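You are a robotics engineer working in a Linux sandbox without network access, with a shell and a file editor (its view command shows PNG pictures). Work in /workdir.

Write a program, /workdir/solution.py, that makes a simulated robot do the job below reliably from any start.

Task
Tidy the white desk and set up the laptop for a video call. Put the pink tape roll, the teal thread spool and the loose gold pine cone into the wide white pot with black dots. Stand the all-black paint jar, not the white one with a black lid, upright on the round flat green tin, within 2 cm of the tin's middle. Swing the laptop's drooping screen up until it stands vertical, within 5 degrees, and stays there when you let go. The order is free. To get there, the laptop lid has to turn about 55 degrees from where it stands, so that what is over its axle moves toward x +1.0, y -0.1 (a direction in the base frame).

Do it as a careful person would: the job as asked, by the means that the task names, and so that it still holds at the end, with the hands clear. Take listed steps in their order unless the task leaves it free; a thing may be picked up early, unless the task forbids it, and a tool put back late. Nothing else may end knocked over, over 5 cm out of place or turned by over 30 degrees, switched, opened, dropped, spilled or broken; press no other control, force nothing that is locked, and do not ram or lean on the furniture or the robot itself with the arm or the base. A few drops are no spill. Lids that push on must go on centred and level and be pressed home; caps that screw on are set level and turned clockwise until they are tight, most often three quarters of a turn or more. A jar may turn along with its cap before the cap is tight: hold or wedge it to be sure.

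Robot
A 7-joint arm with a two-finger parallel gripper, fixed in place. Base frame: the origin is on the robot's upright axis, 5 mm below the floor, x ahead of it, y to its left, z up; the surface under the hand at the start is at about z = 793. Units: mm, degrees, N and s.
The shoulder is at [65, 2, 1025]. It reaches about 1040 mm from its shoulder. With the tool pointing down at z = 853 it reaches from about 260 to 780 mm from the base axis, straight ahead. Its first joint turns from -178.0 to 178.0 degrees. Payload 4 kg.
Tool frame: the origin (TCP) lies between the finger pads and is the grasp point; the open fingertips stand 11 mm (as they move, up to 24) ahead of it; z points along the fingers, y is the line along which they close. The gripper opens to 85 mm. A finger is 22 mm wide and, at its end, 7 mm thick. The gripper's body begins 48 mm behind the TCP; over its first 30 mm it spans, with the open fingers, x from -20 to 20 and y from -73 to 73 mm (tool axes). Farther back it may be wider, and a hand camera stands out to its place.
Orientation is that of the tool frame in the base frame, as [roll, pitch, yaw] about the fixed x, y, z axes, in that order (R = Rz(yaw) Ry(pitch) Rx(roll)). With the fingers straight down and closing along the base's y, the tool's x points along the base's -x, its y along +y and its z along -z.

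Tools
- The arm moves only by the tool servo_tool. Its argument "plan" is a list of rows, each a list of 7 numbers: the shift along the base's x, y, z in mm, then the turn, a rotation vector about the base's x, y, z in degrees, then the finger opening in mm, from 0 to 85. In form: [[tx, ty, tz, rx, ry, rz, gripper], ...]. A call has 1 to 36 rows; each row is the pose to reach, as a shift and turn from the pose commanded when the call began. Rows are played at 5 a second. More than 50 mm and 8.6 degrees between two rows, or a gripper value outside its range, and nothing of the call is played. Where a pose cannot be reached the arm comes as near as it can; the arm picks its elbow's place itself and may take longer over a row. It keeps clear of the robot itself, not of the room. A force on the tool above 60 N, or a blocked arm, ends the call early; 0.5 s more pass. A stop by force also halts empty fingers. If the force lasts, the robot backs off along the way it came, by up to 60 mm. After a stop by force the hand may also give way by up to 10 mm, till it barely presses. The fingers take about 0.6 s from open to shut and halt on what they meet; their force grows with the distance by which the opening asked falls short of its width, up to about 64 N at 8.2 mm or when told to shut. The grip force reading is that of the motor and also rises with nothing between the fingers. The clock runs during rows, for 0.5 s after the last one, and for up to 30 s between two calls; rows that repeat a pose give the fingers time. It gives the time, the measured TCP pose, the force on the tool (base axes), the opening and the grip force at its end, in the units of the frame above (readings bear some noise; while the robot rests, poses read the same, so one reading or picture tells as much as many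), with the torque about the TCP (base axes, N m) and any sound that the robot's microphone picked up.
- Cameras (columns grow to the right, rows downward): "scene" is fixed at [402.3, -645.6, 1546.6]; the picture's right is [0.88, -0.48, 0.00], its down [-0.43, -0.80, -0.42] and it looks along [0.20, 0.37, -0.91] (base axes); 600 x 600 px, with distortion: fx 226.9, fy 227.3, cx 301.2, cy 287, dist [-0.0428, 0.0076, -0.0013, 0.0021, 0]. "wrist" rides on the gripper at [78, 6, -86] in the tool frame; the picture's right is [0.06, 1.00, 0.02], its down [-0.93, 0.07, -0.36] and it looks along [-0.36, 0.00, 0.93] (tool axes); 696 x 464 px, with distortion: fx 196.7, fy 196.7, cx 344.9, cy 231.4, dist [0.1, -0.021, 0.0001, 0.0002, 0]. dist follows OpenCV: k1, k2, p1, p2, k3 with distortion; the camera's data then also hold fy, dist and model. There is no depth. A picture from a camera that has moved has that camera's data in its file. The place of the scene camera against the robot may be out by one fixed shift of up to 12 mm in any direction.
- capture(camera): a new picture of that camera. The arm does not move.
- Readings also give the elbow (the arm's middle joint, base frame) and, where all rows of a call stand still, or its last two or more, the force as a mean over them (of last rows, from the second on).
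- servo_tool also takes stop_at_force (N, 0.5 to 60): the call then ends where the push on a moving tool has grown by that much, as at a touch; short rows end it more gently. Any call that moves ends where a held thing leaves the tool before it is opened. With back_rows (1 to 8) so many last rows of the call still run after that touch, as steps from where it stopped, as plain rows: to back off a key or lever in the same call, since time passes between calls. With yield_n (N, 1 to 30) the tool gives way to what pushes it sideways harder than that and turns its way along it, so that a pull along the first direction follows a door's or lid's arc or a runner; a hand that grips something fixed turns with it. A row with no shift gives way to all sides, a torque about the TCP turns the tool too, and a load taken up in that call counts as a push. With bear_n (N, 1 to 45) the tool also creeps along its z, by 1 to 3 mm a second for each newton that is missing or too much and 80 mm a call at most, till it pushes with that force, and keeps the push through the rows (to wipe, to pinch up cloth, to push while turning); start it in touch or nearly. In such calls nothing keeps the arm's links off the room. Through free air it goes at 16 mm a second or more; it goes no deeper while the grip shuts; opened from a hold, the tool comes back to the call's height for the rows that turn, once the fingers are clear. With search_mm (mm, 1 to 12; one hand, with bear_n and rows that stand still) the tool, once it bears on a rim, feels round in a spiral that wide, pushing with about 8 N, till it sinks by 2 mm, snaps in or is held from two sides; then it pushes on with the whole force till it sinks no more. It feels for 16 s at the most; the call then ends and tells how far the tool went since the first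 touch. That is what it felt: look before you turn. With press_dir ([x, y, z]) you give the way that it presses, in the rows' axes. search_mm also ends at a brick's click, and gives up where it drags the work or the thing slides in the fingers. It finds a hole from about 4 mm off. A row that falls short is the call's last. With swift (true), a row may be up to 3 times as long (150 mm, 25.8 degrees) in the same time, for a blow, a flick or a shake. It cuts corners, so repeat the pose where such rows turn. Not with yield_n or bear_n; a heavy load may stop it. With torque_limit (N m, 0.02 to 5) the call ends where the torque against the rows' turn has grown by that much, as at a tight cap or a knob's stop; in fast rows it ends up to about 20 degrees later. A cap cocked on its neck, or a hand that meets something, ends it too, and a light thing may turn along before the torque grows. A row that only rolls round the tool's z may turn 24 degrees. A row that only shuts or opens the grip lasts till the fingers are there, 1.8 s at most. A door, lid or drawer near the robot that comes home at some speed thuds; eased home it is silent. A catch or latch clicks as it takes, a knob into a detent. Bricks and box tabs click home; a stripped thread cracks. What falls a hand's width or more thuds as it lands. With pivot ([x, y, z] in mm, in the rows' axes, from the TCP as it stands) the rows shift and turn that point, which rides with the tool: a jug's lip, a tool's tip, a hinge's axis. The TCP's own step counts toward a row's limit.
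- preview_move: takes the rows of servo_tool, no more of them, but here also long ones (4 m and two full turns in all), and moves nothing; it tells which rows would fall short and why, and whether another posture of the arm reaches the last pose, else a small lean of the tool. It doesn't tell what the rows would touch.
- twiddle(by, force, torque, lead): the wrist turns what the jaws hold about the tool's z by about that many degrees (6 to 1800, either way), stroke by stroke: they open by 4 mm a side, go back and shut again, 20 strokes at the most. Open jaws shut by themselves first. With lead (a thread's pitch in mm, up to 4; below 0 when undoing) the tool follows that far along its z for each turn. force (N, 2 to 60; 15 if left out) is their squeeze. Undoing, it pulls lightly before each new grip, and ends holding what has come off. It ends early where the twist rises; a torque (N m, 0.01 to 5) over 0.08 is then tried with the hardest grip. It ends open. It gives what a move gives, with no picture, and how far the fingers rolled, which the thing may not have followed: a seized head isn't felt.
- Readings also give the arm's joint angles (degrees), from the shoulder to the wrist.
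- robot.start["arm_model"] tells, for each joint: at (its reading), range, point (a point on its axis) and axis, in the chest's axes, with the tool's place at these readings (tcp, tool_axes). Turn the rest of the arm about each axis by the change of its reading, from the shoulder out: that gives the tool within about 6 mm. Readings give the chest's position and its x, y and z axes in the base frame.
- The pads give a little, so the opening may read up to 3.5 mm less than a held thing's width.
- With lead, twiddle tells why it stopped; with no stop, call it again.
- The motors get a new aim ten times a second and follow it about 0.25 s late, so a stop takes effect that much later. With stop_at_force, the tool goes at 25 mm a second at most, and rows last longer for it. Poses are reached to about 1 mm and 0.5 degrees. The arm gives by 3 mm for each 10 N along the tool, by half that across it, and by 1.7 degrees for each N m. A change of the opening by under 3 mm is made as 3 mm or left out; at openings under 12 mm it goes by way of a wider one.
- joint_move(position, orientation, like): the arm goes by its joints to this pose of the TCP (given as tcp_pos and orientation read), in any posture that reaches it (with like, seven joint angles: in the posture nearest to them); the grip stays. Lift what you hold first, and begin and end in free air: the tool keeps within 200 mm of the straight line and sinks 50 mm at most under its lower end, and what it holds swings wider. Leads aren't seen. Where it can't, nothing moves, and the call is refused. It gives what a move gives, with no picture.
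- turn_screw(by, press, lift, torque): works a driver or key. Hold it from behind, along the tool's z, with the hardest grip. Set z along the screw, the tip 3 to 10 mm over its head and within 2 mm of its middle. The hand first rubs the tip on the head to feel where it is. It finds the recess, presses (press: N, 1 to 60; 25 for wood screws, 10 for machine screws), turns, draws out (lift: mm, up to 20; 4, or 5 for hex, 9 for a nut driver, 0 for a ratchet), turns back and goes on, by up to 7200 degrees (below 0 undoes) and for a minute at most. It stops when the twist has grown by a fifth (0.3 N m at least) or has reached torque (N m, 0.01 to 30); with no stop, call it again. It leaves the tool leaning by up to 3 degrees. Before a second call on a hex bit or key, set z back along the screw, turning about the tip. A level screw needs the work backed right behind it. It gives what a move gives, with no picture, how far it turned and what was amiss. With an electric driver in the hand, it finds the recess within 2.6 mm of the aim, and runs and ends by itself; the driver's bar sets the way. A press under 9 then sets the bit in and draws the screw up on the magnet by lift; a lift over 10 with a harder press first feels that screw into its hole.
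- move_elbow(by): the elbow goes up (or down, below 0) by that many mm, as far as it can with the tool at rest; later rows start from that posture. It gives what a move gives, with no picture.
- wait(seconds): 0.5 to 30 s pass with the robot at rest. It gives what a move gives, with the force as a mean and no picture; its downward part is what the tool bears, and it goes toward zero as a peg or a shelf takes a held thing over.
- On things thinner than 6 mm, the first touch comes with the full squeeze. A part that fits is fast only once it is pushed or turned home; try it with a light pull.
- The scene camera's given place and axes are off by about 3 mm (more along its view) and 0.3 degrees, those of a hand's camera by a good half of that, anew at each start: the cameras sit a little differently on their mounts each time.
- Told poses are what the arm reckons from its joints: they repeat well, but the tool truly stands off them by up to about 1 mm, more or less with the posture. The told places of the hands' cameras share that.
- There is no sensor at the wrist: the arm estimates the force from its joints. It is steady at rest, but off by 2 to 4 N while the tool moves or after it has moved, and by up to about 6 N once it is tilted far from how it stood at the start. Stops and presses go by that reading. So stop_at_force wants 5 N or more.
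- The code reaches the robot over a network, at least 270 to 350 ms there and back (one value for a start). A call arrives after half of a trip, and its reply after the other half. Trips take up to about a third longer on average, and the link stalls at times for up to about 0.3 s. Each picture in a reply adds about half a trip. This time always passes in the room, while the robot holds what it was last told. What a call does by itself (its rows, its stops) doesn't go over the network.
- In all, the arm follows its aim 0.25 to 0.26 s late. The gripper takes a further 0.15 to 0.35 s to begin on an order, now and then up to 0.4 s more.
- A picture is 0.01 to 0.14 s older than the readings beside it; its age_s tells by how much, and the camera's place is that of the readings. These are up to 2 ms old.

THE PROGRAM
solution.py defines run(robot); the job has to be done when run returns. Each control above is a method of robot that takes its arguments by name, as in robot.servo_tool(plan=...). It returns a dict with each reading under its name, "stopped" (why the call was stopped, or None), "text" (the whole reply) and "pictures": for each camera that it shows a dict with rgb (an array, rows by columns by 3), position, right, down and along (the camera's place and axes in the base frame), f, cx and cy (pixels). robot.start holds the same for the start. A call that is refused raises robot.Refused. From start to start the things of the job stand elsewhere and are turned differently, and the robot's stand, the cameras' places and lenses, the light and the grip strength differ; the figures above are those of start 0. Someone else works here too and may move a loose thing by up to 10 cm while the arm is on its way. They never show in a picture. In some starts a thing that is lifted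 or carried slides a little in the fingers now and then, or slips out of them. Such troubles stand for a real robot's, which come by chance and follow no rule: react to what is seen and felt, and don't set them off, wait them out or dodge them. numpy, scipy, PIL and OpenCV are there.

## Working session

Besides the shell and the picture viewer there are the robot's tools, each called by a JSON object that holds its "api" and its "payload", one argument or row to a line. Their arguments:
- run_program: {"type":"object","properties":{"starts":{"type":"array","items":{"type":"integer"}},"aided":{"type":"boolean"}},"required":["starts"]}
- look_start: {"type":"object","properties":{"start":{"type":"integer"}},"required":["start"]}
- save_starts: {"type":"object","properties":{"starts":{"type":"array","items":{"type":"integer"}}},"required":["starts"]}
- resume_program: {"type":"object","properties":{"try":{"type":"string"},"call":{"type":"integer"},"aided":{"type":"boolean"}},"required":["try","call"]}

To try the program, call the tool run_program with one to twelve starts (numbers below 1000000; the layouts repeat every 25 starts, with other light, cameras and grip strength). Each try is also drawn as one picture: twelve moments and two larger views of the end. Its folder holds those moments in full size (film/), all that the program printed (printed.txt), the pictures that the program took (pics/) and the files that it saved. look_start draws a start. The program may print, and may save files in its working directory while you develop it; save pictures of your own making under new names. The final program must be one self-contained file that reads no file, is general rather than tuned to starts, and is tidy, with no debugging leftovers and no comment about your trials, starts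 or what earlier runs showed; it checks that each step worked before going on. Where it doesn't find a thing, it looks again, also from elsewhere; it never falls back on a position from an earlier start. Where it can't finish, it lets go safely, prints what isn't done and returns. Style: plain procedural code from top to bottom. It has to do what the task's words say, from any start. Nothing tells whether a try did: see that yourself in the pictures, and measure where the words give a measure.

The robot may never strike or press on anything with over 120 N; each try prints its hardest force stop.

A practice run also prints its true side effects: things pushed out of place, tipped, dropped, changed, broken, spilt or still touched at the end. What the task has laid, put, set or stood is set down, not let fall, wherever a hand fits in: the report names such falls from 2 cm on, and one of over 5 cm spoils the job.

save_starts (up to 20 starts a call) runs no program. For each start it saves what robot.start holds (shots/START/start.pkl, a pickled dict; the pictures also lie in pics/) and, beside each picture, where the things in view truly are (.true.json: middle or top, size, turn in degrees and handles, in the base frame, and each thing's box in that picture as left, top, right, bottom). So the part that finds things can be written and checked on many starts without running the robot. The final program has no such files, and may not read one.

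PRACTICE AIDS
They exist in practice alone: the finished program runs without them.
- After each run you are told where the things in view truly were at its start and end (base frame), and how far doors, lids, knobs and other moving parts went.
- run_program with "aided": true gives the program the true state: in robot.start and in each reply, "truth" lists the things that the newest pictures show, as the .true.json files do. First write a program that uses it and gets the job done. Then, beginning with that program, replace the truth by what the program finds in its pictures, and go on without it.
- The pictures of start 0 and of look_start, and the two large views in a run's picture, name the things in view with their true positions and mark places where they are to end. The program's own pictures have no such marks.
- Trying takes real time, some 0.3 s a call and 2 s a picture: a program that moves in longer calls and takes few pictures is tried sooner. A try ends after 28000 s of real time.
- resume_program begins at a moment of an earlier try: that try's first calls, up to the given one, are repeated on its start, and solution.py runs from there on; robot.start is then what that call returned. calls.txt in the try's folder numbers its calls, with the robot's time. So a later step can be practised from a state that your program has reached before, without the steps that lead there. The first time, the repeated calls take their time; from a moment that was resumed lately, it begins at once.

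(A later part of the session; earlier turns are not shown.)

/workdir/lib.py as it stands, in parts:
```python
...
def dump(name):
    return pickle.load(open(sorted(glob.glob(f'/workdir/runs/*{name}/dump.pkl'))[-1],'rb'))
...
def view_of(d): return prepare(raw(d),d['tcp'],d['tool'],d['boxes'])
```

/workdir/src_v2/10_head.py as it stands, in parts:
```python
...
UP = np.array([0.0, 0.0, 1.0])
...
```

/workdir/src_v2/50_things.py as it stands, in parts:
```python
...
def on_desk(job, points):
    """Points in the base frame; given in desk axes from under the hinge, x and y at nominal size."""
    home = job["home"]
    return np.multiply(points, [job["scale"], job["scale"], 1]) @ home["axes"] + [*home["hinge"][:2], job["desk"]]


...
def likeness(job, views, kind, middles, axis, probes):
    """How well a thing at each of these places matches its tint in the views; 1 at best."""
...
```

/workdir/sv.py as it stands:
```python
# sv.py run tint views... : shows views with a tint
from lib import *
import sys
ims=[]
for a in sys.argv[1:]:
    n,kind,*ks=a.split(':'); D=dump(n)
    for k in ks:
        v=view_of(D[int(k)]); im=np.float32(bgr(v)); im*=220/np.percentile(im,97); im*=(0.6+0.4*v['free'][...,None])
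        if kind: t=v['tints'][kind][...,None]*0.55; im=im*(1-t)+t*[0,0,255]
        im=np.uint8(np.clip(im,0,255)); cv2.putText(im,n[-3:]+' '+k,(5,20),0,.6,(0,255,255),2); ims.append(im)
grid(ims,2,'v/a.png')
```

{"api": "run_program", "payload": {
  "starts": [406,407,412,413,414,415,416,417,418,419,422,423]
}}

```text
start 406: the program ran to its end; ended at 1119 s after 309 calls; force stops 0; side effects: none; picture: runs/054_start406/film.png
truly, at the start (base frame, mm): paper tape roll middle [400.0, 7.0, 789.0], turned -127.0 degrees; polka dot pot middle [404.0, -703.0, 847.0], turned -171.0 degrees; thread spool middle [550.0, 107.0, 810.0], turned 3.0 degrees; pine cone middle [475.0, 50.0, 815.0], turned -154.0 degrees; chalk paint pot middle [407.0, 192.0, 820.0], turned 67.0 degrees; wax tin middle [552.0, 198.0, 805.0], turned -5.0 degrees; laptop lid middle [631.0, -256.0, 963.0], turned to 35.0 degrees (shut 0.0, open 125.0)
truly, at the end (base frame, mm): paper tape roll middle [422.0, -737.0, 795.0], turned 160.0 degrees; polka dot pot middle [404.0, -703.0, 847.0], turned -171.0 degrees; thread spool middle [387.0, -677.0, 802.0], turned -130.0 degrees; pine cone middle [421.0, -731.0, 837.0], turned 64.0 degrees; chalk paint pot middle [407.0, 192.0, 820.0], turned 67.0 degrees; wax tin middle [552.0, 198.0, 805.0], turned -5.0 degrees; laptop lid middle [747.0, -274.0, 1023.0], turned to 90.6 degrees (shut 0.0, open 125.0); note slip middle [413.0, -92.0, 782.0], its own corners [[379.0, -22.0, 781.0], [364.0, -152.0, 781.0], [447.0, -162.0, 782.0], [462.0, -32.0, 781.0]], 100% lying open; note slip middle [396.0, -237.0, 782.0], its own corners [[357.0, -170.0, 781.0], [351.0, -300.0, 781.0], [435.0, -304.0, 782.0], [441.0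, -174.0, 782.0]], 100% lying open; laptop middle [607.0, -245.0, 868.0], turned -102.0 degrees; laptop riser middle [594.0, -246.0, 820.0], turned -100.0 degrees; laptop power key middle [463.0, -401.0, 878.0], slid to -0.0 (shut 0.0, open 3.0); note slip middle [379.0, -382.0, 782.0], its own corners [[336.0, -318.0, 781.0], [339.0, -448.0, 782.0], [422.0, -446.0, 781.0], [419.0, -316.0, 782.0]], 100% lying open
truly, parts that move: laptop lid turns from 0 (shut) to 125 (open) degrees: 35 at the start, 35 to 90.6 on the way, 90.6 at the end; laptop power key slides from 0 (shut) to 3 (open) mm: -0 at the start, -0 to -0 on the way, -0 at the end; arm lamp switch turns from -9 (shut) to 9 (open) degrees: -9 at the start, -9 to -9 on the way, -9 at the end
Trouble with the jar: a move ended early (out of reach)
Trouble with the jar: a move ended early (out of reach)
Trouble with the jar: the jar is no longer where it was seen
STOP 223 travel<pick_up<stand_jar_on_tin stopped in row 12: the arm was blocked (hand on something outside); th
Trouble with the jar: a move ended early (stopped in row 12: the arm was blocked (hand on something outside); the commanded pose is now the measured one)
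Trouble with the jar: the jar is no longer where it was seen
Trouble with the jar: the jar is no longer where it was seen
Not done: jar
p 41.7 [5,0];F 65.1 [-5,1];S 90.3 [-13,-1] ['screen', 'tape', 'spool', 'cone', 'jar', 'jar', 'jar', 'jar', 'jar', 'jar']

start 407: the program ran to its end; ended at 1259 s after 378 calls; force stops 0; side effects: chalk paint pot tipped; chalk paint pot on the floor; chalk paint pot was dropped, not set down; picture: runs/054_start407/film.png
truly, at the start (base frame, mm): paper tape roll middle [574.0, 71.0, 774.0], turned -3.0 degrees; polka dot pot middle [397.0, -652.0, 830.0], turned -18.0 degrees; thread spool middle [394.0, 132.0, 795.0], turned 151.0 degrees; pine cone middle [453.0, 103.0, 799.0], turned -159.0 degrees; chalk paint pot middle [412.0, 245.0, 804.0], turned 35.0 degrees; wax tin middle [574.0, 241.0, 789.0], turned -107.0 degrees; laptop lid middle [639.0, -207.0, 945.0], turned to 35.0 degrees (shut 0.0, open 125.0); laptop power key middle [485.0, -369.0, 862.0], slid to -0.0 (shut 0.0, open 3.0); laptop middle [614.0, -204.0, 851.0], turned -97.0 degrees; note slip middle [407.0, -202.0, 766.0], its own corners [[365.0, -138.0, 766.0], [366.0, -267.0, 766.0], [449.0, -266.0, 766.0], [447.0, -137.0, 766.0]], 100% lying open; laptop riser middle [610.0, -203.0, 804.0], turned -97.0 degrees; note slip middle [398.0, -346.0, 766.0], its own corners [[352.0, -285.0, 766.0], [363.0, -413.0, 766.0], [445.0, -406.0, 766.0], [434.0, -278.0, 766.0]], 100% lying open; note slip middle [415.0, -58.0, 766.0], its own corners [[378.0, 8.0, 766.0], [370.0, -120.0, 766.0], [452.0, -125.0, 766.0], [460.0, 3.0, 766.0]], 100% lying open; paper tape roll middle [205.0, -458.0, 825.0], turned -93.0 degrees; bead jar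 middle [510.0, -492.0, 815.0], turned -146.0 degrees; computer mouse middle [396.0, -489.0, 784.0], turned -60.0 degrees
truly, at the end (base frame, mm): polka dot pot middle [398.0, -654.0, 830.0], turned -19.0 degrees; chalk paint pot middle [127.0, 240.0, 34.0], turned -91.0 degrees; wax tin middle [574.0, 241.0, 789.0], turned -107.0 degrees; laptop lid middle [752.0, -221.0, 1004.0], turned to 89.5 degrees (shut 0.0, open 125.0); note slip middle [415.0, -58.0, 766.0], its own corners [[378.0, 8.0, 766.0], [370.0, -120.0, 766.0], [452.0, -125.0, 766.0], [460.0, 3.0, 766.0]], 100% lying open; note slip middle [407.0, -202.0, 766.0], its own corners [[365.0, -138.0, 766.0], [366.0, -267.0, 766.0], [449.0, -266.0, 766.0], [447.0, -137.0, 766.0]], 100% lying open; laptop middle [614.0, -204.0, 851.0], turned -97.0 degrees; laptop riser middle [610.0, -203.0, 804.0], turned -97.0 degrees; laptop power key middle [486.0, -369.0, 862.0], slid to -0.0 (shut 0.0, open 3.0); note slip middle [398.0, -346.0, 766.0], its own corners [[352.0, -285.0, 766.0], [363.0, -413.0, 766.0], [445.0, -406.0, 766.0], [434.0, -278.0, 766.0]], 100% lying open
truly, parts that move: laptop lid turns from 0 (shut) to 125 (open) degrees: 35 at the start, 35 to 89.5 on the way, 89.5 at the end; laptop power key slides from 0 (shut) to 3 (open) mm: -0 at the start, -0 to -0 on the way, -0 at the end; arm lamp switch turns from -9 (shut) to 9 (open) degrees: -9 at the start, -9 to -9 on the way, -9 at the end
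Trouble with the tape: it isn't in the fingers
STOP 244 move<stand_jar_on_tin stopped in row 1: the held thing left the tool; the commanded pose is 
Trouble with the jar: a move ended early (stopped in row 1: the held thing left the tool; the commanded pose is now the measured one)
Trouble with the jar: the jar is no longer where it was seen
STOP 280 travel<pick_up<stand_jar_on_tin stopped in row 15: the arm was blocked (hand on something outside); th
Trouble with the jar: a move ended early (stopped in row 15: the arm was blocked (hand on something outside); the commanded pose is now the measured one)
STOP 296 travel<pick_up<stand_jar_on_tin stopped in row 15: the arm was blocked; the commanded pose is now the 
Trouble with the jar: a move ended early (stopped in row 15: the arm was blocked; the commanded pose is now the measured one)
Trouble with the jar: the jar is no longer where it was seen
Trouble with the jar: the jar is no longer where it was seen
Not done: jar
p 42.0 [1,0];p 48.9 [1,0];p 56.2 [1,0];p 63.7 [0,-1];p 71.0 [0,0];p 78.1 [1,0];p 85.2 [1,0];p 89.2 [1,0] ['screen', 'tape', 'spool', 'tape', 'cone', 'jar', 'jar', 'jar', 'jar', 'jar', 'jar']

start 412: the program ran to its end; ended at 797 s after 269 calls; force stops 2, the hardest at 69 N; side effects: none; picture: runs/054_start412/film.png
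truly, at the start (base frame, mm): paper tape roll middle [514.0, 231.0, 787.0], turned 133.0 degrees; polka dot pot middle [545.0, -563.0, 845.0], turned -89.0 degrees; thread spool middle [337.0, 244.0, 809.0], turned -118.0 degrees; pine cone middle [431.0, 240.0, 813.0], turned -161.0 degrees; chalk paint pot middle [383.0, 344.0, 818.0], turned 119.0 degrees; wax tin middle [509.0, 338.0, 803.0], turned -88.0 degrees; laptop lid middle [645.0, -112.0, 960.0], turned to 35.0 degrees (shut 0.0, open 125.0); laptop middle [619.0, -112.0, 865.0], turned -90.0 degrees; laptop power key middle [512.0, -295.0, 876.0], slid to -0.0 (shut 0.0, open 3.0); note slip middle [412.0, -138.0, 780.0], its own corners [[362.0, -80.0, 780.0], [380.0, -209.0, 780.0], [463.0, -196.0, 780.0], [444.0, -68.0, 780.0]], 100% lying open; note slip middle [401.0, 7.0, 780.0], its own corners [[354.0, 69.0, 780.0], [364.0, -61.0, 780.0], [448.0, -55.0, 780.0], [438.0, 75.0, 780.0]], 100% lying open; laptop riser middle [617.0, -112.0, 818.0], turned -90.0 degrees
truly, at the end (base frame, mm): polka dot pot middle [546.0, -565.0, 845.0], turned -88.0 degrees; chalk paint pot middle [511.0, 335.0, 866.0], turned -131.0 degrees; wax tin middle [509.0, 338.0, 803.0], turned -88.0 degrees; laptop lid middle [738.0, -102.0, 1020.0], turned to 87.4 degrees (shut 0.0, open 125.0); note slip middle [401.0, 7.0, 780.0], its own corners [[354.0, 69.0, 780.0], [364.0, -61.0, 780.0], [448.0, -55.0, 780.0], [438.0, 75.0, 780.0]], 100% lying open; note slip middle [412.0, -138.0, 780.0], its own corners [[362.0, -80.0, 780.0], [380.0, -209.0, 780.0], [463.0, -196.0, 780.0], [444.0, -68.0, 780.0]], 100% lying open; laptop middle [603.0, -114.0, 865.0], turned -85.0 degrees; laptop riser middle [598.0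, -115.0, 818.0], turned -85.0 degrees
truly, parts that move: laptop lid turns from 0 (shut) to 125 (open) degrees: 35 at the start, 34.9 to 87.5 on the way, 87.4 at the end; laptop power key slides from 0 (shut) to 3 (open) mm: -0 at the start, -0 to -0 on the way, -0 at the end; arm lamp switch turns from -9 (shut) to 9 (open) degrees: -9 at the start, -9 to -9 on the way, -9 at the end
STOP 79 lever<lever_from_side stopped in row 27: the force on the tool passed its limit at 67 N (the
STOP 94 lever<lever_from_side stopped in row 27: the force on the tool passed its limit at 69 N (the
Trouble with the tape: it isn't in the fingers
All done.
p 35.2 [4,0];F 41.6 [4,0];F 61.7 [2,0];S 81.7 [1,0];S 84.5 [-8,-1];S 87.7 [-17,-3] ['screen', 'tape', 'spool', 'tape', 'cone', 'jar']

start 413: the program ran to its end; ended at 817 s after 267 calls; force stops 0; side effects: none; picture: runs/054_start413/film.png
truly, at the start (base frame, mm): paper tape roll middle [465.0, 64.0, 811.0], turned -13.0 degrees; polka dot pot middle [458.0, -694.0, 869.0], turned -93.0 degrees; thread spool middle [346.0, 162.0, 832.0], turned 106.0 degrees; pine cone middle [362.0, 78.0, 837.0], turned -118.0 degrees; chalk paint pot middle [391.0, 257.0, 843.0], turned -14.0 degrees; wax tin middle [530.0, 240.0, 827.0], turned -104.0 degrees; laptop lid middle [629.0, -231.0, 983.0], turned to 35.0 degrees (shut 0.0, open 125.0); chalk paint pot middle [643.0, 144.0, 843.0], turned -90.0 degrees
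truly, at the end (base frame, mm): paper tape roll middle [419.0, -691.0, 817.0], turned 41.0 degrees; polka dot pot middle [458.0, -694.0, 869.0], turned -93.0 degrees; thread spool middle [483.0, -736.0, 839.0], turned -14.0 degrees; pine cone middle [462.0, -662.0, 828.0], turned -111.0 degrees; chalk paint pot middle [530.0, 240.0, 892.0], turned 97.0 degrees; wax tin middle [530.0, 240.0, 827.0], turned -104.0 degrees; laptop lid middle [736.0, -233.0, 1045.0], turned to 90.8 degrees (shut 0.0, open 125.0); note slip middle [389.0, -90.0, 803.0], its own corners [[347.0, -24.0, 803.0], [347.0, -157.0, 803.0], [432.0, -157.0, 803.0], [432.0, -24.0, 803.0]], 100% lying open; note slip middle [389.0, -239.0, 803.0], its own corners [[342.0, -176.0, 803.0], [351.0, -309.0, 803.0], [436.0, -303.0, 803.0], [427.0, -170.0, 803.0]], 100% lying open; laptop middle [589.0, -230.0, 887.0], turned -91.0 degrees; laptop riser middle [588.0, -230.0, 840.0], turned -91.0 degrees
truly, parts that move: laptop lid turns from 0 (shut) to 125 (open) degrees: 35 at the start, 35 to 90.8 on the way, 90.8 at the end; laptop power key slides from 0 (shut) to 3 (open) mm: -0 at the start, -0 to -0 on the way, -0 at the end; arm lamp switch turns from -9 (shut) to 9 (open) degrees: -9 at the start, -9 to -9 on the way, -9 at the end
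Trouble with the tape: it isn't in the fingers
Trouble with the tape: it isn't in the fingers
All done.
p 43.2 [1,1];p 48.0 [4,1];F 66.5 [-5,2];S 90.6 [-14,-1] ['screen', 'tape', 'tape', 'spool', 'cone', 'tape', 'jar']

start 414: the program ran to its end; ended at 674 s after 237 calls; force stops 0; side effects: none; picture: runs/054_start414/film.png
truly, at the start (base frame, mm): paper tape roll middle [376.0, 159.0, 805.0], turned -156.0 degrees; polka dot pot middle [605.0, -583.0, 864.0], turned -100.0 degrees; thread spool middle [496.0, 166.0, 827.0], turned 123.0 degrees; pine cone middle [425.0, 215.0, 831.0], turned -98.0 degrees; chalk paint pot middle [371.0, 360.0, 837.0], turned 54.0 degrees; wax tin middle [524.0, 295.0, 821.0], turned -89.0 degrees; laptop lid middle [690.0, -108.0, 980.0], turned to 35.0 degrees (shut 0.0, open 125.0); laptop power key middle [561.0, -302.0, 893.0], slid to -0.0 (shut 0.0, open 3.0); paper tape roll middle [288.0, -444.0, 858.0], turned -83.0 degrees; note slip middle [468.0, -294.0, 797.0], its own corners [[409.0, -239.0, 797.0], [443.0, -369.0, 797.0], [526.0, -348.0, 797.0], [493.0, -218.0, 797.0]], 100% lying open; note slip middle [451.0, -144.0, 797.0], its own corners [[396.0, -86.0, 797.0], [421.0, -218.0, 797.0], [505.0, -202.0, 797.0], [481.0, -70.0, 797.0]], 100% lying open; clear tub middle [88.0, -398.0, 881.0], turned -142.0 degrees; computer mouse middle [480.0, -472.0, 816.0], turned -72.0 degrees; laptop middle [664.0, -109.0, 882.0], turned -87.0 degrees; bead jar middle [610.0, -422.0, 849.0], turned -72.0 degrees; note slip middle [434.0, 5.0, 797.0], its own corners [[383.0, 67.0, 797.0], [399.0, -66.0, 797.0], [484.0, -57.0, 797.0], [469.0, 77.0, 797.0]], 100% lying open
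truly, at the end (base frame, mm): polka dot pot middle [604.0, -581.0, 864.0], turned -100.0 degrees; chalk paint pot middle [526.0, 293.0, 886.0], turned -176.0 degrees; wax tin middle [525.0, 295.0, 821.0], turned -89.0 degrees; laptop lid middle [774.0, -103.0, 1042.0], turned to 87.8 degrees (shut 0.0, open 125.0); note slip middle [434.0, 5.0, 797.0], its own corners [[383.0, 67.0, 797.0], [399.0, -66.0, 797.0], [484.0, -57.0, 797.0], [469.0, 77.0, 797.0]], 100% lying open; note slip middle [451.0, -144.0, 797.0], its own corners [[396.0, -86.0, 797.0], [421.0, -218.0, 797.0], [505.0, -202.0, 797.0], [481.0, -70.0, 797.0]], 100% lying open; laptop middle [634.0, -111.0, 882.0], turned -87.0 degrees; laptop riser middle [661.0, -109.0, 835.0], turned -88.0 degrees
truly, parts that move: laptop lid turns from 0 (shut) to 125 (open) degrees: 35 at the start, 34.9 to 87.8 on the way, 87.8 at the end; laptop power key slides from 0 (shut) to 3 (open) mm: -0 at the start, -0 to -0 on the way, -0 at the end; arm lamp switch turns from -9 (shut) to 9 (open) degrees: -9 at the start, -9 to -9 on the way, -9 at the end
STOP 48 lever<lever_from_front stopped in row 30: the arm was blocked; the commanded pose is now the 
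All done.
p 34.7 [1,0];F 40.4 [2,0];F 62.6 [1,0];D 62.5 [-30,0];S 84.3 [-28,0];S 87.6 [-31,0] ['screen', 'tape', 'spool', 'cone', 'jar']

start 415: the program ran to its end; ended at 674 s after 242 calls; force stops 0; side effects: laptop riser was pushed out of place; picture: runs/054_start415/film.png
truly, at the start (base frame, mm): paper tape roll middle [476.0, 294.0, 741.0], turned 9.0 degrees; polka dot pot middle [651.0, -481.0, 794.0], turned -96.0 degrees; thread spool middle [431.0, 199.0, 761.0], turned 59.0 degrees; pine cone middle [515.0, 204.0, 765.0], turned -28.0 degrees; chalk paint pot middle [459.0, 368.0, 770.0], turned -89.0 degrees; wax tin middle [582.0, 355.0, 756.0], turned -86.0 degrees; laptop lid middle [713.0, -50.0, 902.0], turned to 35.0 degrees (shut 0.0, open 125.0)
truly, at the end (base frame, mm): paper tape roll middle [671.0, -515.0, 747.0], turned -120.0 degrees; polka dot pot middle [655.0, -483.0, 794.0], turned -95.0 degrees; thread spool middle [665.0, -518.0, 776.0], turned -42.0 degrees; pine cone middle [657.0, -456.0, 757.0], turned 76.0 degrees; chalk paint pot middle [582.0, 355.0, 815.0], turned 31.0 degrees; wax tin middle [583.0, 355.0, 756.0], turned -86.0 degrees; laptop lid middle [782.0, -62.0, 913.0], turned to 40.7 degrees (shut 0.0, open 125.0); note slip middle [482.0, 54.0, 734.0], its own corners [[437.0, 110.0, 734.0], [450.0, -11.0, 734.0], [527.0, -3.0, 734.0], [514.0, 118.0, 734.0]], 100% lying open; note slip middle [497.0, -82.0, 734.0], its own corners [[448.0, -29.0, 734.0], [469.0, -148.0, 734.0], [546.0, -135.0, 734.0], [524.0, -15.0, 734.0]], 100% lying open; laptop power key middle [623.0, -207.0, 824.0], slid to -0.0 (shut 0.0, open 3.0); note slip middle [511.0, -217.0, 734.0], its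 own corners [[459.0, -168.0, 734.0], [488.0, -286.0, 734.0], [564.0, -267.0, 734.0], [534.0, -149.0, 734.0]], 100% lying open; laptop middle [751.0, -56.0, 814.0], turned -100.0 degrees; laptop riser middle [748.0, -56.0, 769.0], turned -99.0 degrees; paper tape roll middle [348.0, -352.0, 789.0], turned -84.0 degrees
truly, parts that move: laptop lid turns from 0 (shut) to 125 (open) degrees: 35 at the start, 34.9 to 44.1 on the way, 40.7 at the end; laptop power key slides from 0 (shut) to 3 (open) mm: -0 at the start, -0 to -0 on the way, -0 at the end; arm lamp switch turns from -9 (shut) to 9 (open) degrees: -9 at the start, -9 to -9 on the way, -9 at the end
Trouble with the screen: the laptop would slide out of its place
Trouble with the screen: the laptop would slide out of its place
Trouble with the screen: the laptop would slide out of its place
Not done: screen, spool
p 35.3 [2,-1];F 44.2 [2,0];F 41.0 [62,-8] ['screen', 'screen', 'screen', 'tape', 'spool', 'cone', 'jar']

start 416: the program ran to its end; ended at 700 s after 250 calls; force stops 2, the hardest at 67 N; side effects: none; picture: runs/054_start416/film.png
truly, at the start (base frame, mm): paper tape roll middle [395.0, 152.0, 809.0], turned 104.0 degrees; polka dot pot middle [520.0, -631.0, 867.0], turned -81.0 degrees; thread spool middle [482.0, 141.0, 830.0], turned 179.0 degrees; pine cone middle [471.0, 214.0, 834.0], turned -127.0 degrees; chalk paint pot middle [381.0, 312.0, 840.0], turned 135.0 degrees; wax tin middle [514.0, 380.0, 825.0], turned 1.0 degrees; laptop lid middle [685.0, -117.0, 980.0], turned to 35.0 degrees (shut 0.0, open 125.0)
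truly, at the end (base frame, mm): polka dot pot middle [519.0, -630.0, 867.0], turned -81.0 degrees; chalk paint pot middle [515.0, 379.0, 889.0], turned -105.0 degrees; wax tin middle [514.0, 380.0, 825.0], turned 1.0 degrees; laptop lid middle [763.0, -113.0, 1041.0], turned to 88.3 degrees (shut 0.0, open 125.0); note slip middle [438.0, 6.0, 801.0], its own corners [[392.0, 69.0, 801.0], [400.0, -62.0, 801.0], [485.0, -57.0, 801.0], [476.0, 75.0, 801.0]], 100% lying open; note slip middle [448.0, -141.0, 801.0], its own corners [[397.0, -81.0, 801.0], [415.0, -212.0, 801.0], [498.0, -201.0, 801.0], [481.0, -70.0, 801.0]], 100% lying open; laptop middle [624.0, -118.0, 885.0], turned -88.0 degrees; laptop riser middle [656.0, -117.0, 838.0], turned -90.0 degrees
truly, parts that move: laptop lid turns from 0 (shut) to 125 (open) degrees: 35 at the start, 34.9 to 88.3 on the way, 88.3 at the end; laptop power key slides from 0 (shut) to 3 (open) mm: -0 at the start, -0 to -0 on the way, -0 at the end; arm lamp switch turns from -9 (shut) to 9 (open) degrees: -9 at the start, -9 to -9 on the way, -9 at the end
STOP 90 lever<lever_from_side stopped in row 28: the force on the tool passed its limit at 64 N (the
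STOP 105 lever<lever_from_side stopped in row 29: the force on the tool passed its limit at 67 N (the
All done.
p 35.2 [2,1];F 41.6 [4,1];F 62.9 [3,1];D 61.6 [-27,2];S 83.9 [-27,1];S 85.5 [-32,1];S 88.4 [-36,0] ['screen', 'tape', 'spool', 'cone', 'jar']

start 417: the program ran to its end; ended at 570 s after 200 calls; force stops 0; side effects: none; picture: runs/054_start417/film.png
truly, at the start (base frame, mm): paper tape roll middle [442.0, 67.0, 812.0], turned -40.0 degrees; polka dot pot middle [455.0, -673.0, 871.0], turned 87.0 degrees; thread spool middle [380.0, 173.0, 834.0], turned 125.0 degrees; pine cone middle [524.0, 139.0, 838.0], turned -169.0 degrees; chalk paint pot middle [430.0, 234.0, 844.0], turned -161.0 degrees; wax tin middle [585.0, 258.0, 829.0], turned -82.0 degrees; laptop lid middle [663.0, -205.0, 989.0], turned to 35.0 degrees (shut 0.0, open 125.0); note slip middle [423.0, -204.0, 805.0], its own corners [[379.0, -138.0, 805.0], [382.0, -272.0, 805.0], [467.0, -269.0, 805.0], [464.0, -136.0, 805.0]], 100% lying open; note slip middle [429.0, -55.0, 805.0], its own corners [[390.0, 14.0, 805.0], [384.0, -119.0, 805.0], [469.0, -123.0, 805.0], [475.0, 10.0, 805.0]], 100% lying open; laptop power key middle [506.0, -375.0, 903.0], slid to -0.0 (shut 0.0, open 3.0); laptop middle [637.0, -202.0, 892.0], turned -96.0 degrees; laptop riser middle [634.0, -202.0, 844.0], turned -96.0 degrees
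truly, at the end (base frame, mm): polka dot pot middle [455.0, -673.0, 871.0], turned 87.0 degrees; chalk paint pot middle [587.0, 257.0, 893.0], turned -31.0 degrees; wax tin middle [585.0, 258.0, 829.0], turned -82.0 degrees; laptop lid middle [772.0, -215.0, 1051.0], turned to 88.6 degrees (shut 0.0, open 125.0); note slip middle [429.0, -55.0, 805.0], its own corners [[390.0, 14.0, 805.0], [384.0, -119.0, 805.0], [469.0, -123.0, 805.0], [475.0, 10.0, 805.0]], 100% lying open; note slip middle [423.0, -204.0, 805.0], its own corners [[379.0, -138.0, 805.0], [382.0, -272.0, 805.0], [467.0, -269.0, 805.0], [464.0, -136.0, 805.0]], 100% lying open; laptop middle [631.0, -203.0, 892.0], turned -95.0 degrees; laptop riser middle [629.0, -202.0, 844.0], turned -95.0 degrees
truly, parts that move: laptop lid turns from 0 (shut) to 125 (open) degrees: 35 at the start, 35 to 88.6 on the way, 88.6 at the end; laptop power key slides from 0 (shut) to 3 (open) mm: -0 at the start, -0 to -0 on the way, -0 at the end; arm lamp switch turns from -9 (shut) to 9 (open) degrees: -9 at the start, -9 to -9 on the way, -9 at the end
All done.
p 42.9 [1,0];p 50.0 [4,0];F 65.8 [-5,0];S 88.4 [-6,-1] ['screen', 'tape', 'spool', 'cone', 'jar']

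start 418: the program ran to its end; ended at 668 s after 237 calls; force stops 2, the hardest at 67 N; side effects: none; picture: runs/054_start418/film.png
truly, at the start (base frame, mm): paper tape roll middle [440.0, 42.0, 800.0], turned -119.0 degrees; polka dot pot middle [477.0, -682.0, 858.0], turned -94.0 degrees; thread spool middle [531.0, 62.0, 822.0], turned -97.0 degrees; pine cone middle [392.0, 112.0, 826.0], turned -34.0 degrees; chalk paint pot middle [405.0, 228.0, 832.0], turned 76.0 degrees; wax tin middle [554.0, 198.0, 816.0], turned -90.0 degrees; laptop lid middle [637.0, -227.0, 975.0], turned to 35.0 degrees (shut 0.0, open 125.0); note slip middle [409.0, -73.0, 792.0], its own corners [[371.0, -4.0, 792.0], [362.0, -136.0, 792.0], [447.0, -141.0, 792.0], [455.0, -9.0, 792.0]], 100% lying open; chalk paint pot middle [675.0, 143.0, 832.0], turned -94.0 degrees
truly, at the end (base frame, mm): polka dot pot middle [477.0, -681.0, 858.0], turned -94.0 degrees; pine cone middle [490.0, -703.0, 848.0], turned -125.0 degrees; chalk paint pot middle [557.0, 197.0, 880.0], turned -165.0 degrees; wax tin middle [554.0, 198.0, 816.0], turned -90.0 degrees; laptop lid middle [743.0, -239.0, 1036.0], turned to 88.5 degrees (shut 0.0, open 125.0); note slip middle [409.0, -73.0, 792.0], its own corners [[371.0, -4.0, 792.0], [362.0, -136.0, 792.0], [447.0, -141.0, 792.0], [455.0, -9.0, 792.0]], 100% lying open; note slip middle [399.0, -220.0, 792.0], its own corners [[357.0, -155.0, 792.0], [357.0, -287.0, 792.0], [442.0, -286.0, 792.0], [441.0, -154.0, 793.0]], 100% lying open; laptop middle [604.0, -227.0, 878.0], turned -95.0 degrees; laptop riser middle [609.0, -223.0, 830.0], turned -98.0 degrees
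truly, parts that move: laptop lid turns from 0 (shut) to 125 (open) degrees: 35 at the start, 34.9 to 88.5 on the way, 88.5 at the end; laptop power key slides from 0 (shut) to 3 (open) mm: -0 at the start, -0 to -0 on the way, -0 at the end; arm lamp switch turns from -9 (shut) to 9 (open) degrees: -9 at the start, -9 to -9 on the way, -9 at the end
STOP 47 lever<lever_from_front stopped in row 30: the arm was blocked; the commanded pose is now the 
STOP 78 lever<lever_from_side stopped in row 27: the force on the tool passed its limit at 67 N (the
STOP 93 lever<lever_from_side stopped in row 28: the force on the tool passed its limit at 61 N (the
All done.
p 35.1 [2,0];F 41.4 [4,0];F 62.8 [4,-1];S 83.0 [5,0];S 84.8 [1,-2];S 88.2 [-7,-4] ['screen', 'tape', 'spool', 'cone', 'jar']

start 419: the program ran to its end; ended at 674 s after 223 calls; force stops 0; side effects: none; picture: runs/054_start419/film.png
truly, at the start (base frame, mm): paper tape roll middle [447.0, 88.0, 776.0], turned -29.0 degrees; polka dot pot middle [466.0, -642.0, 833.0], turned -161.0 degrees; thread spool middle [456.0, 150.0, 797.0], turned 24.0 degrees; pine cone middle [536.0, 139.0, 801.0], turned -126.0 degrees; chalk paint pot middle [409.0, 272.0, 807.0], turned -88.0 degrees; wax tin middle [529.0, 296.0, 792.0], turned -73.0 degrees; laptop lid middle [664.0, -172.0, 947.0], turned to 35.0 degrees (shut 0.0, open 125.0); chalk paint pot middle [671.0, 193.0, 807.0], turned -89.0 degrees
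truly, at the end (base frame, mm): paper tape roll middle [475.0, -680.0, 782.0], turned 178.0 degrees; polka dot pot middle [467.0, -643.0, 833.0], turned -161.0 degrees; thread spool middle [485.0, -610.0, 789.0], turned 50.0 degrees; pine cone middle [478.0, -680.0, 823.0], turned 5.0 degrees; chalk paint pot middle [531.0, 294.0, 855.0], turned 23.0 degrees; wax tin middle [529.0, 296.0, 792.0], turned -73.0 degrees; laptop lid middle [780.0, -176.0, 1007.0], turned to 89.3 degrees (shut 0.0, open 125.0); note slip middle [429.0, -39.0, 769.0], its own corners [[386.0, 25.0, 768.0], [389.0, -105.0, 768.0], [472.0, -103.0, 769.0], [469.0, 26.0, 768.0]], 100% lying open; note slip middle [432.0, -184.0, 769.0], its own corners [[385.0, -123.0, 768.0], [396.0, -252.0, 768.0], [479.0, -245.0, 769.0], [467.0, -116.0, 769.0]], 100% lying open; laptop middle [641.0, -170.0, 853.0], turned -92.0 degrees; chalk paint pot middle [671.0, 193.0, 807.0], turned -89.0 degrees
truly, parts that move: laptop lid turns from 0 (shut) to 125 (open) degrees: 35 at the start, 34.9 to 89.3 on the way, 89.3 at the end; laptop power key slides from 0 (shut) to 3 (open) mm: -0 at the start, -0 to -0 on the way, -0 at the end; arm lamp switch turns from -9 (shut) to 9 (open) degrees: -9 at the start, -9 to -9 on the way, -9 at the end
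STOP 47 lever<lever_from_front stopped in row 30: the arm was blocked; the commanded pose is now the 
All done.
p 35.1 [3,0];F 43.3 [3,1];F 63.8 [2,0];S 86.3 [4,1];S 89.4 [2,0] ['screen', 'tape', 'spool', 'cone', 'jar']

start 422: the program ran to its end; ended at 602 s after 210 calls; force stops 0; side effects: none; picture: runs/054_start422/film.png
truly, at the start (base frame, mm): paper tape roll middle [427.0, 68.0, 776.0], turned 148.0 degrees; polka dot pot middle [544.0, -635.0, 833.0], turned -73.0 degrees; thread spool middle [397.0, 161.0, 797.0], turned -136.0 degrees; pine cone middle [524.0, 113.0, 802.0], turned 175.0 degrees; chalk paint pot middle [394.0, 271.0, 807.0], turned -61.0 degrees; wax tin middle [523.0, 296.0, 792.0], turned -3.0 degrees; laptop lid middle [670.0, -171.0, 949.0], turned to 35.0 degrees (shut 0.0, open 125.0); laptop power key middle [536.0, -351.0, 865.0], slid to -0.0 (shut 0.0, open 3.0); note slip middle [440.0, -194.0, 769.0], its own corners [[390.0, -136.0, 769.0], [407.0, -264.0, 769.0], [489.0, -253.0, 769.0], [472.0, -125.0, 769.0]], 100% lying open; paper tape roll middle [269.0, -474.0, 828.0], turned -86.0 degrees; note slip middle [449.0, -338.0, 769.0], its own corners [[395.0, -284.0, 769.0], [421.0, -410.0, 769.0], [502.0, -393.0, 769.0], [476.0, -267.0, 769.0]], 100% lying open; laptop middle [644.0, -171.0, 855.0], turned -90.0 degrees
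truly, at the end (base frame, mm): polka dot pot middle [545.0, -636.0, 833.0], turned -74.0 degrees; chalk paint pot middle [527.0, 295.0, 855.0], turned 59.0 degrees; wax tin middle [523.0, 296.0, 792.0], turned -3.0 degrees; laptop lid middle [778.0, -170.0, 1008.0], turned to 86.8 degrees (shut 0.0, open 125.0); note slip middle [430.0, -50.0, 769.0], its own corners [[385.0, 12.0, 769.0], [393.0, -117.0, 769.0], [476.0, -112.0, 769.0], [467.0, 17.0, 769.0]], 100% lying open; note slip middle [440.0, -194.0, 769.0], its own corners [[390.0, -136.0, 769.0], [407.0, -264.0, 769.0], [489.0, -253.0, 769.0], [472.0, -125.0, 769.0]], 100% lying open; laptop middle [646.0, -170.0, 855.0], turned -90.0 degrees; laptop riser middle [643.0, -171.0, 807.0], turned -90.0 degrees
truly, parts that move: laptop lid turns from 0 (shut) to 125 (open) degrees: 35 at the start, 34.9 to 86.8 on the way, 86.8 at the end; laptop power key slides from 0 (shut) to 3 (open) mm: -0 at the start, -0 to -0 on the way, -0 at the end; arm lamp switch turns from -9 (shut) to 9 (open) degrees: -9 at the start, -9 to -9 on the way, -9 at the end
All done.
p 35.1 [2,-2];F 45.0 [2,-1];F 64.3 [-1,-1];S 86.8 [2,-1] ['screen', 'tape', 'spool', 'cone', 'jar']

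start 423: the program ran to its end; ended at 701 s after 217 calls; force stops 0; side effects: none; picture: runs/054_start423/film.png
truly, at the start (base frame, mm): paper tape roll middle [404.0, 104.0, 727.0], turned 140.0 degrees; polka dot pot middle [498.0, -612.0, 780.0], turned -108.0 degrees; thread spool middle [447.0, 156.0, 747.0], turned 109.0 degrees; pine cone middle [515.0, 119.0, 751.0], turned -5.0 degrees; chalk paint pot middle [403.0, 258.0, 756.0], turned -170.0 degrees; wax tin middle [560.0, 244.0, 742.0], turned -83.0 degrees; laptop lid middle [646.0, -184.0, 884.0], turned to 35.0 degrees (shut 0.0, open 125.0); clear tub middle [162.0, -381.0, 795.0], turned -68.0 degrees; paper tape roll middle [255.0, -432.0, 775.0], turned -91.0 degrees; laptop power key middle [510.0, -339.0, 807.0], slid to -0.0 (shut 0.0, open 3.0)
truly, at the end (base frame, mm): polka dot pot middle [498.0, -612.0, 780.0], turned -108.0 degrees; chalk paint pot middle [562.0, 244.0, 799.0], turned -20.0 degrees; wax tin middle [561.0, 244.0, 742.0], turned -83.0 degrees; laptop lid middle [739.0, -189.0, 939.0], turned to 87.3 degrees (shut 0.0, open 125.0); note slip middle [433.0, -56.0, 721.0], its own corners [[396.0, 4.0, 720.0], [394.0, -115.0, 720.0], [470.0, -116.0, 721.0], [472.0, 3.0, 720.0]], 100% lying open; note slip middle [431.0, -189.0, 721.0], its own corners [[390.0, -132.0, 720.0], [397.0, -250.0, 720.0], [472.0, -246.0, 721.0], [466.0, -127.0, 721.0]], 100% lying open; laptop middle [616.0, -183.0, 798.0], turned -93.0 degrees; laptop riser middle [611.0, -182.0, 755.0], turned -93.0 degrees; chalk paint pot middle [661.0, 149.0, 756.0], turned -91.0 degrees
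truly, parts that move: laptop lid turns from 0 (shut) to 125 (open) degrees: 35 at the start, 35 to 87.3 on the way, 87.3 at the end; laptop power key slides from 0 (shut) to 3 (open) mm: -0 at the start, -0 to -0 on the way, -0 at the end; left under-shelf basket slides from 0 (shut) to 152 (open) mm: 0 at the start, 0 to 0 on the way, 0 at the end; arm lamp switch turns from -9 (shut) to 9 (open) degrees: -9 at the start, -9 to -9 on the way, -9 at the end
All done.
p 42.3 [2,-1];p 49.2 [2,-1];p 56.2 [4,-1];F 65.8 [-1,-1];S 87.6 [-6,-3] ['screen', 'tape', 'spool', 'cone', 'jar']
```

```bash
cd /workdir; grep -E "jar" runs/054_start406/log.txt | grep -v "white jar" | cut -c1-165 | sed -n '1,3p;14,62p'
```

```text
spot jar [15, 16, 17, 18] 0.37 [708, 110, 812] [-0.2 -1.  -0. ] 
grasp jar 190
spot jar [22, 23, 24, 25] 0.37 [707, 103, 812] [ 0.2 -1.   0. ] 
grasp jar 217
grasp jar 217
   186 s travel<pick_up<stand_jar_on_tin t635 [700, -14, 1011] [-2, 0, 0] 84.8 0.1 [-17, 70, 21, 6, -62, 118, 95]  
   REFUSED joint_move take_posture<travel<pick_up<stand_jar_on_tin it found no way there; nothing moved
   187 s move<pick_up<stand_jar_on_tin t637 [707, -13, 986] [-1, 0, 1] 84.8 0.0 [-18, 74, 9, 2, -52, 118, 96]  
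spot jar [46, 47, 48, 49] 0.37 [709, 107, 812] [-0.2 -1.  -0. ] 
grasp jar 233
grasp jar 233
   204 s travel<pick_up<stand_jar_on_tin t708 [673, -100, 1005] [-2, 0, 0] 84.8 0.0 [127, -77, 95, 44, 17, 91, 84]  
   REFUSED joint_move take_posture<travel<pick_up<stand_jar_on_tin it found no way there; nothing moved
   205 s move<pick_up<stand_jar_on_tin t711 [673, -99, 935] [-1, 1, 0] 84.8 0.0 [126, -83, 96, 49, 20, 86, 88]  
spot jar [50] 0.50 [688, 135, 819] [0. 0. 1.] 
spot jar [52, 53, 54, 55] 0.38 [706, 103, 812] [ 0.2 -1.   0. ] 
grasp jar 226
grasp jar 226
   223 s travel<pick_up<stand_jar_on_tin t778 [596, 21, 1039] [0, -1, 1] 84.8 0.1 [12, 32, 36, 72, -36, 84, -32] stopped in row 12: the arm was blocked (hand on some
spot jar [57, 58, 59, 60] 0.38 [708, 106, 812] [-0.2 -1.  -0. ] 
grasp jar 210
grasp jar 210
   239 s travel<pick_up<stand_jar_on_tin t848 [671, -102, 1006] [-2, 1, 0] 84.8 0.1 [127, -77, 96, 44, 17, 92, 84]  
   240 j take_posture<travel<pick_up<stand_jar_on_tin t857 [671, -101, 1005] [-1, 1, -1] 84.8 0.0 [-32, 60, 2, 43, -56, 103, 114]  
   241 s move<pick_up<stand_jar_on_tin t859 [671, -100, 934] [-1, 0, -1] 84.8 0.1 [-32, 65, 2, 47, -55, 98, 121]  
spot jar [61] 0.48 [688, 134, 819] [0. 0. 1.] 
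spot jar [63, 64, 65, 66] 0.37 [709, 109, 812] [-0.2 -1.  -0. ] 
grasp jar 206
grasp jar 206
   259 s travel<pick_up<stand_jar_on_tin t924 [673, -98, 1006] [-1, -1, -2] 84.8 0.1 [127, -77, 95, 45, 17, 91, 84]  
   260 j take_posture<travel<pick_up<stand_jar_on_tin t936 [672, -98, 1004] [-2, 0, 0] 84.8 0.0 [-32, 61, 2, 43, -56, 103, 114]  
   261 s move<pick_up<stand_jar_on_tin t937 [672, -97, 936] [-1, -1, 0] 84.8 0.1 [-32, 64, 2, 48, -55, 97, 121]  
spot jar [67] 0.47 [688, 132, 819] [0. 0. 1.] 
spot jar [69, 70, 71, 72] 0.37 [706, 104, 812] [ 0.2 -1.   0. ] 
spot jar [74, 75, 76, 77] 0.63 [405, 190, 819] [0. 0. 1.] 
rings jar [74, 75, 76, 77] 0.73 [404, 192, 818] 
spot jar [79, 80, 81, 82] 0.68 [406, 188, 819] [0. 0. 1.] 
rings jar [79, 80, 81, 82] 0.80 [405, 187, 820] 
```

```bash
cd /workdir && python sv.py start406:jar:15:16:17:18; cat > t39.py <<'E'
from lib import *
D=dump('start406'); J=D[19]['job']; V=[view_of(D[k]) for k in(15,16,17,18)]
c=np.array([[407,192,819.]]); print(J['home']['axes']@(c[0]-on_desk(J,[0,0,0]))/J['scale'])
print([float(likeness(J,[v],'jar',c,UP,35)[0].round(2)) for v in V], '%.2f %.2f'%(likeness(J,V,'jar',c,UP,35)[0],likeness(J,V,'jar',c,UP,9)[0]))
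print({k:t['middle'] for k,t in J['things'].items()})
E
python t39.py
```

```text
[-419.4  402.    39.7]
[0.42, 0.18, 0.02, 0.76] 0.37 0.25
{'pot': array([ 400.4, -697.3,  845.1]), 'tin': array([548.4, 197.6, 802.9]), 'jar': array([707.5, 109.8, 811.9]), 'white jar': array([682.2, 104.8, 818.8]), 'tape': array([397.5,   6.6, 787.6]), 'spool': array([548.1, 104.7, 808.9]), 'cone': array([473.2,  49. , 812.8])}
```

View /workdir/v/a.png

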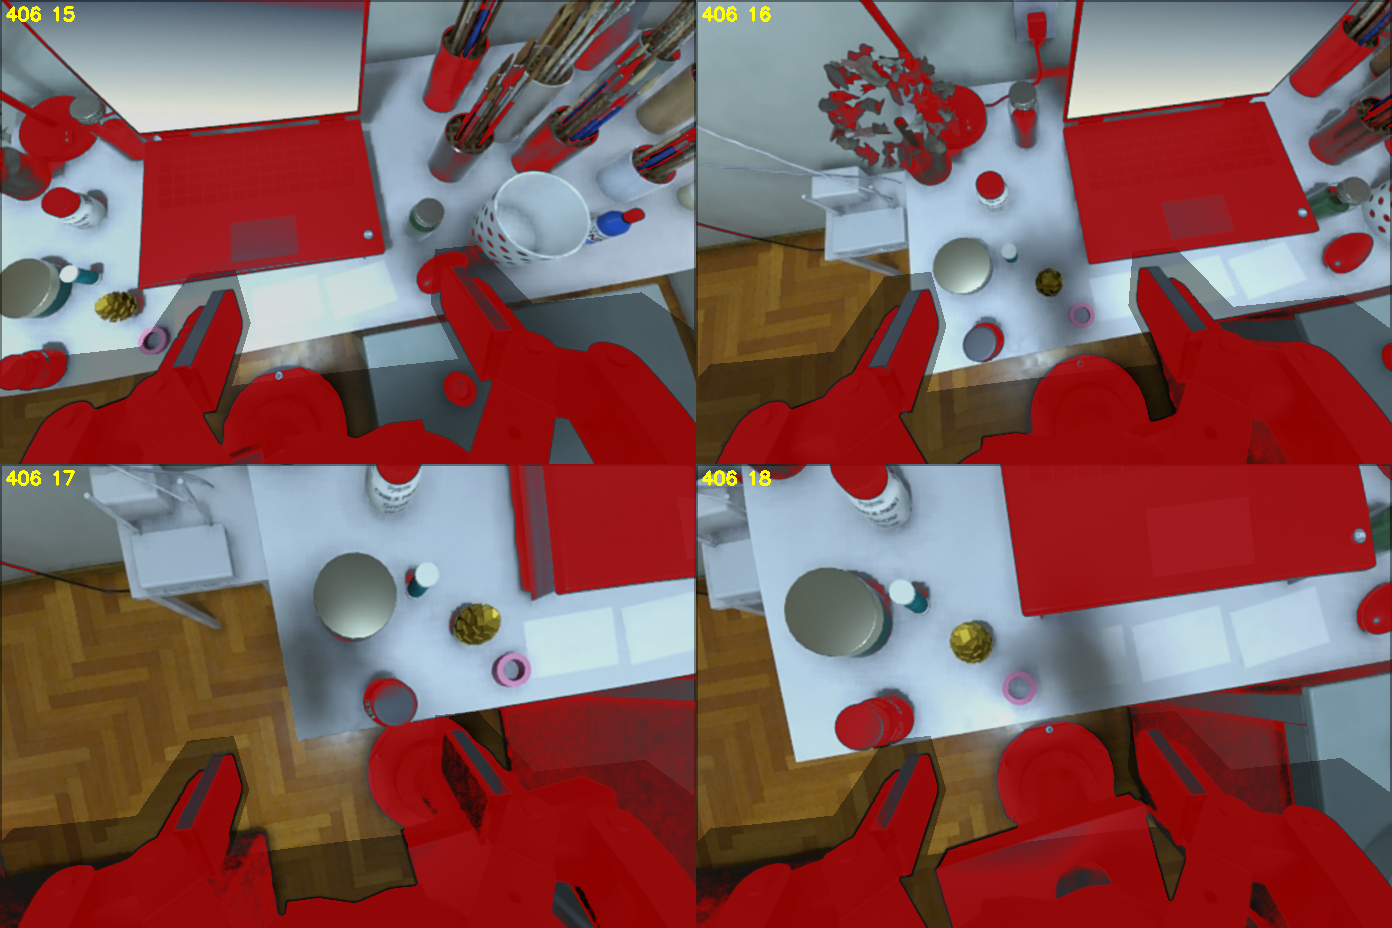

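```bash
cd /workdir && grep -E "jar" runs/054_start407/log.txt | grep -v "white jar" | cut -c1-165 | awk '/stand_jar/{f=1} f' | head -42; grep -E "^ +24[4-8] " runs/054_start407/log.txt | cut -c1-260
```

```text
   235 s travel<pick_up<stand_jar_on_tin t725 [409, 244, 991] [-2, 0, 2] 85.1 0.1 [43, 19, 12, 94, -4, 68, -1]  
   236 s move<pick_up<stand_jar_on_tin t726 [410, 244, 920] [0, 0, 2] 85.1 0.0 [42, 24, 10, 102, -5, 55, 0]  
rings jar [56] 0.94 [409, 244, 803] 
   238 s move<pick_up<stand_jar_on_tin t728 [409, 244, 921] [1, 0, 1] 85.1 0.1 [42, 23, 10, 102, -5, 55, 0]  
   239 s feel<pick_up<stand_jar_on_tin t734 [409, 244, 809] [1, 0, 2] 85.1 0.0 [40, 34, 8, 109, -7, 37, 2]  
   240 s set_gap<pick_up<stand_jar_on_tin t736 [409, 244, 810] [1, 2, 1] 63.2 21.3 [40, 34, 8, 109, -7, 37, 2]  
   241 s set_gap<pick_up<stand_jar_on_tin t737 [409, 244, 810] [1, 3, 1] 63.2 27.5 [40, 34, 8, 109, -7, 37, 2]  
   242 s move<pick_up<stand_jar_on_tin t739 [409, 245, 839] [-2, 1, -2] 63.2 27.5 [41, 31, 8, 108, -6, 42, 1]  
   243 s move<stand_jar_on_tin t741 [409, 245, 899] [0, 0, -2] 63.7 0.1 [43, 25, 11, 104, -6, 51, 1]  
   244 s move<stand_jar_on_tin t741 [411, 245, 897] [-1, 0, 2] 53.1 0.0 [42, 26, 10, 103, -6, 51, 2] stopped in row 1: the held thing left the tool; the commanded po
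spot jar [58, 59, 60, 61] 0.36 [693, 160, 797] [-0.2 -1.  -0. ] 
grasp jar 177
grasp jar 177
   260 s travel<pick_up<stand_jar_on_tin t810 [657, -48, 991] [2, -2, 1] 85.1 0.1 [124, -79, 91, 60, 22, 80, 79]  
   261 j take_posture<travel<pick_up<stand_jar_on_tin t820 [657, -48, 991] [0, 0, 2] 85.1 0.0 [-29, 55, 2, 58, -56, 95, 120]  
   262 s move<pick_up<stand_jar_on_tin t822 [657, -47, 921] [1, -4, 1] 85.1 0.2 [-29, 59, 1, 62, -56, 90, 127]  
spot jar [62] 0.43 [670, 183, 797] [-0.9  0.3 -0. ] 
spot jar [64, 65, 66, 67] 0.35 [694, 158, 797] [ 0.2 -1.   0. ] 
grasp jar 221
grasp jar 221
   280 s travel<pick_up<stand_jar_on_tin t885 [654, 90, 1006] [1, -1, 1] 85.1 0.1 [9, 46, 34, 54, -48, 95, -54] stopped in row 15: the arm was blocked (hand on somet
spot jar [69, 70, 71, 72] 0.35 [694, 157, 797] [ 0.2 -1.   0. ] 
grasp jar 220
grasp jar 220
   296 s travel<pick_up<stand_jar_on_tin t939 [666, 82, 1004] [-2, 2, 0] 85.1 0.0 [8, 48, 34, 51, -49, 96, -55] stopped in row 15: the arm was blocked; the commanded
spot jar [74, 75, 76, 77] 0.35 [694, 159, 797] [-0.2 -1.  -0. ] 
grasp jar 181
grasp jar 181
   312 s travel<pick_up<stand_jar_on_tin t1000 [658, -49, 991] [2, -2, 0] 85.1 0.1 [124, -79, 91, 59, 22, 81, 79]  
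   313 j take_posture<travel<pick_up<stand_jar_on_tin t1011 [658, -47, 991] [1, -2, 2] 85.1 0.1 [-29, 55, 1, 58, -55, 94, 120]  
   314 s move<pick_up<stand_jar_on_tin t1013 [657, -48, 921] [1, -1, 2] 85.1 0.0 [-30, 60, 0, 61, -55, 90, 126]  
spot jar [78] 0.40 [671, 182, 797] [-0.9  0.3 -0. ] 
spot jar [80, 81, 82, 83] 0.35 [694, 159, 797] [-0.2 -1.  -0. ] 
grasp jar 177
grasp jar 177
   332 s travel<pick_up<stand_jar_on_tin t1078 [657, -49, 990] [1, 1, 0] 85.1 0.1 [124, -79, 91, 60, 21, 81, 79]  
   333 j take_posture<travel<pick_up<stand_jar_on_tin t1088 [658, -48, 991] [1, 0, 0] 85.1 0.1 [-29, 55, 2, 58, -56, 95, 120]  
   334 s move<pick_up<stand_jar_on_tin t1089 [658, -48, 921] [1, -3, 2] 85.1 0.2 [-29, 60, 1, 62, -56, 90, 127]  
spot jar [84] 0.40 [671, 182, 797] [-0.9  0.3 -0. ] 
spot jar [86, 87, 88, 89] 0.36 [693, 160, 797] [-0.2 -1.  -0. ] 
spot jar [91, 92, 93, 94] 0.32 [694, 164, 797] [-0.2 -1.  -0. ] 
spot jar [96, 97, 98, 99] 0.35 [742, 242, 804] [0. 0. 1.] 
   244 s move<stand_jar_on_tin t741 [411, 245, 897] [-1, 0, 2] 53.1 0.0 [42, 26, 10, 103, -6, 51, 2] stopped in row 1: the held thing left the tool; the commanded pose is  
   245 s set_gap<release<let_go t743 [411, 245, 897] [-1, 0, 2] 61.2 0.0 [42, 26, 10, 103, -6, 51, 2]  
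   246 s release<let_go t745 [412, 245, 996] [-2, 1, -2] 61.2 0.0 [42, 19, 10, 93, -4, 68, 1]  
   247 s travel<survey t750 [347, -368, 994] [1, 3, 2] 85.1 0.0 [8, 13, 46, 136, 109, 25, -143]  
   248 j take_posture<travel<survey t761 [348, -367, 995] [1, 3, 2] 85.1 0.0 [-27, 11, 3, 135, -75, -35, 41]  
```

```bash
cd /workdir && for s in 407 412 413; do grep -E "feel<pick_up<put|set_gap<pick_up<put|move<pick_up<put|let_go|grasp tape|move<put_in|feel<put_in" runs/054_start$s/log.txt | cut -c1-86 | sed 's/<put_in_pot//' | awk '/set_gap<release<let_go/{print p4"\n"p3"\n"p2"\n"p1"\n--"; if(++n>=(('$s'==413)?2:1)) exit} {p4=p3;p3=p2;p2=p1;p1=$0}'; done
```

```text
   120 s set_gap<pick_up t380 [573, 68, 790] [1, 0, -2] 25.3 0.1 [20, 46, 2
   121 s set_gap<pick_up t382 [573, 68, 790] [0, -1, -2] 20.7 0.1 [20, 46, 
   122 s set_gap<pick_up t383 [573, 68, 790] [0, 0, -2] 16.8 0.1 [20, 46, 2
   123 s set_gap<pick_up t384 [573, 68, 790] [0, 0, -2] 12.9 0.0 [20, 46, 2
--
   127 s set_gap<pick_up t390 [513, 228, 804] [-1, -1, -2] 25.2 0.1 [36, 43
   128 s set_gap<pick_up t392 [513, 228, 804] [-1, -1, -2] 21.3 0.0 [36, 43
   129 s set_gap<pick_up t393 [513, 228, 804] [-1, -1, -1] 17.1 0.1 [36, 43
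   130 s set_gap<pick_up t395 [513, 228, 804] [-1, -1, -2] 13.3 0.0 [36, 43
--
   88 s move<pick_up t313 [464, 63, 827] [-1, 2, -4] 69.2 0.1 [10, 31, 2, 1
   89 s set_gap<pick_up t315 [464, 63, 827] [-1, 1, -4] 47.2 14.8 [10, 31, 
   90 s set_gap<pick_up t316 [464, 63, 827] [-1, 1, -4] 46.8 33.6 [10, 31, 
   91 s move<pick_up t317 [465, 63, 857] [-2, 0, -4] 48.4 0.8 [10, 28, 2, 1
--
   119 s set_gap<pick_up t401 [465, 62, 827] [-2, 1, -2] 27.2 0.0 [10, 31, 
   120 s set_gap<pick_up t403 [465, 62, 827] [-3, 2, -1] 23.2 0.0 [10, 31, 
   121 s set_gap<pick_up t404 [465, 62, 827] [-3, 1, 0] 19.2 0.1 [10, 31, 2
   122 s set_gap<pick_up t406 [465, 62, 827] [-2, 1, -1] 14.4 0.1 [10, 31, 
--
```

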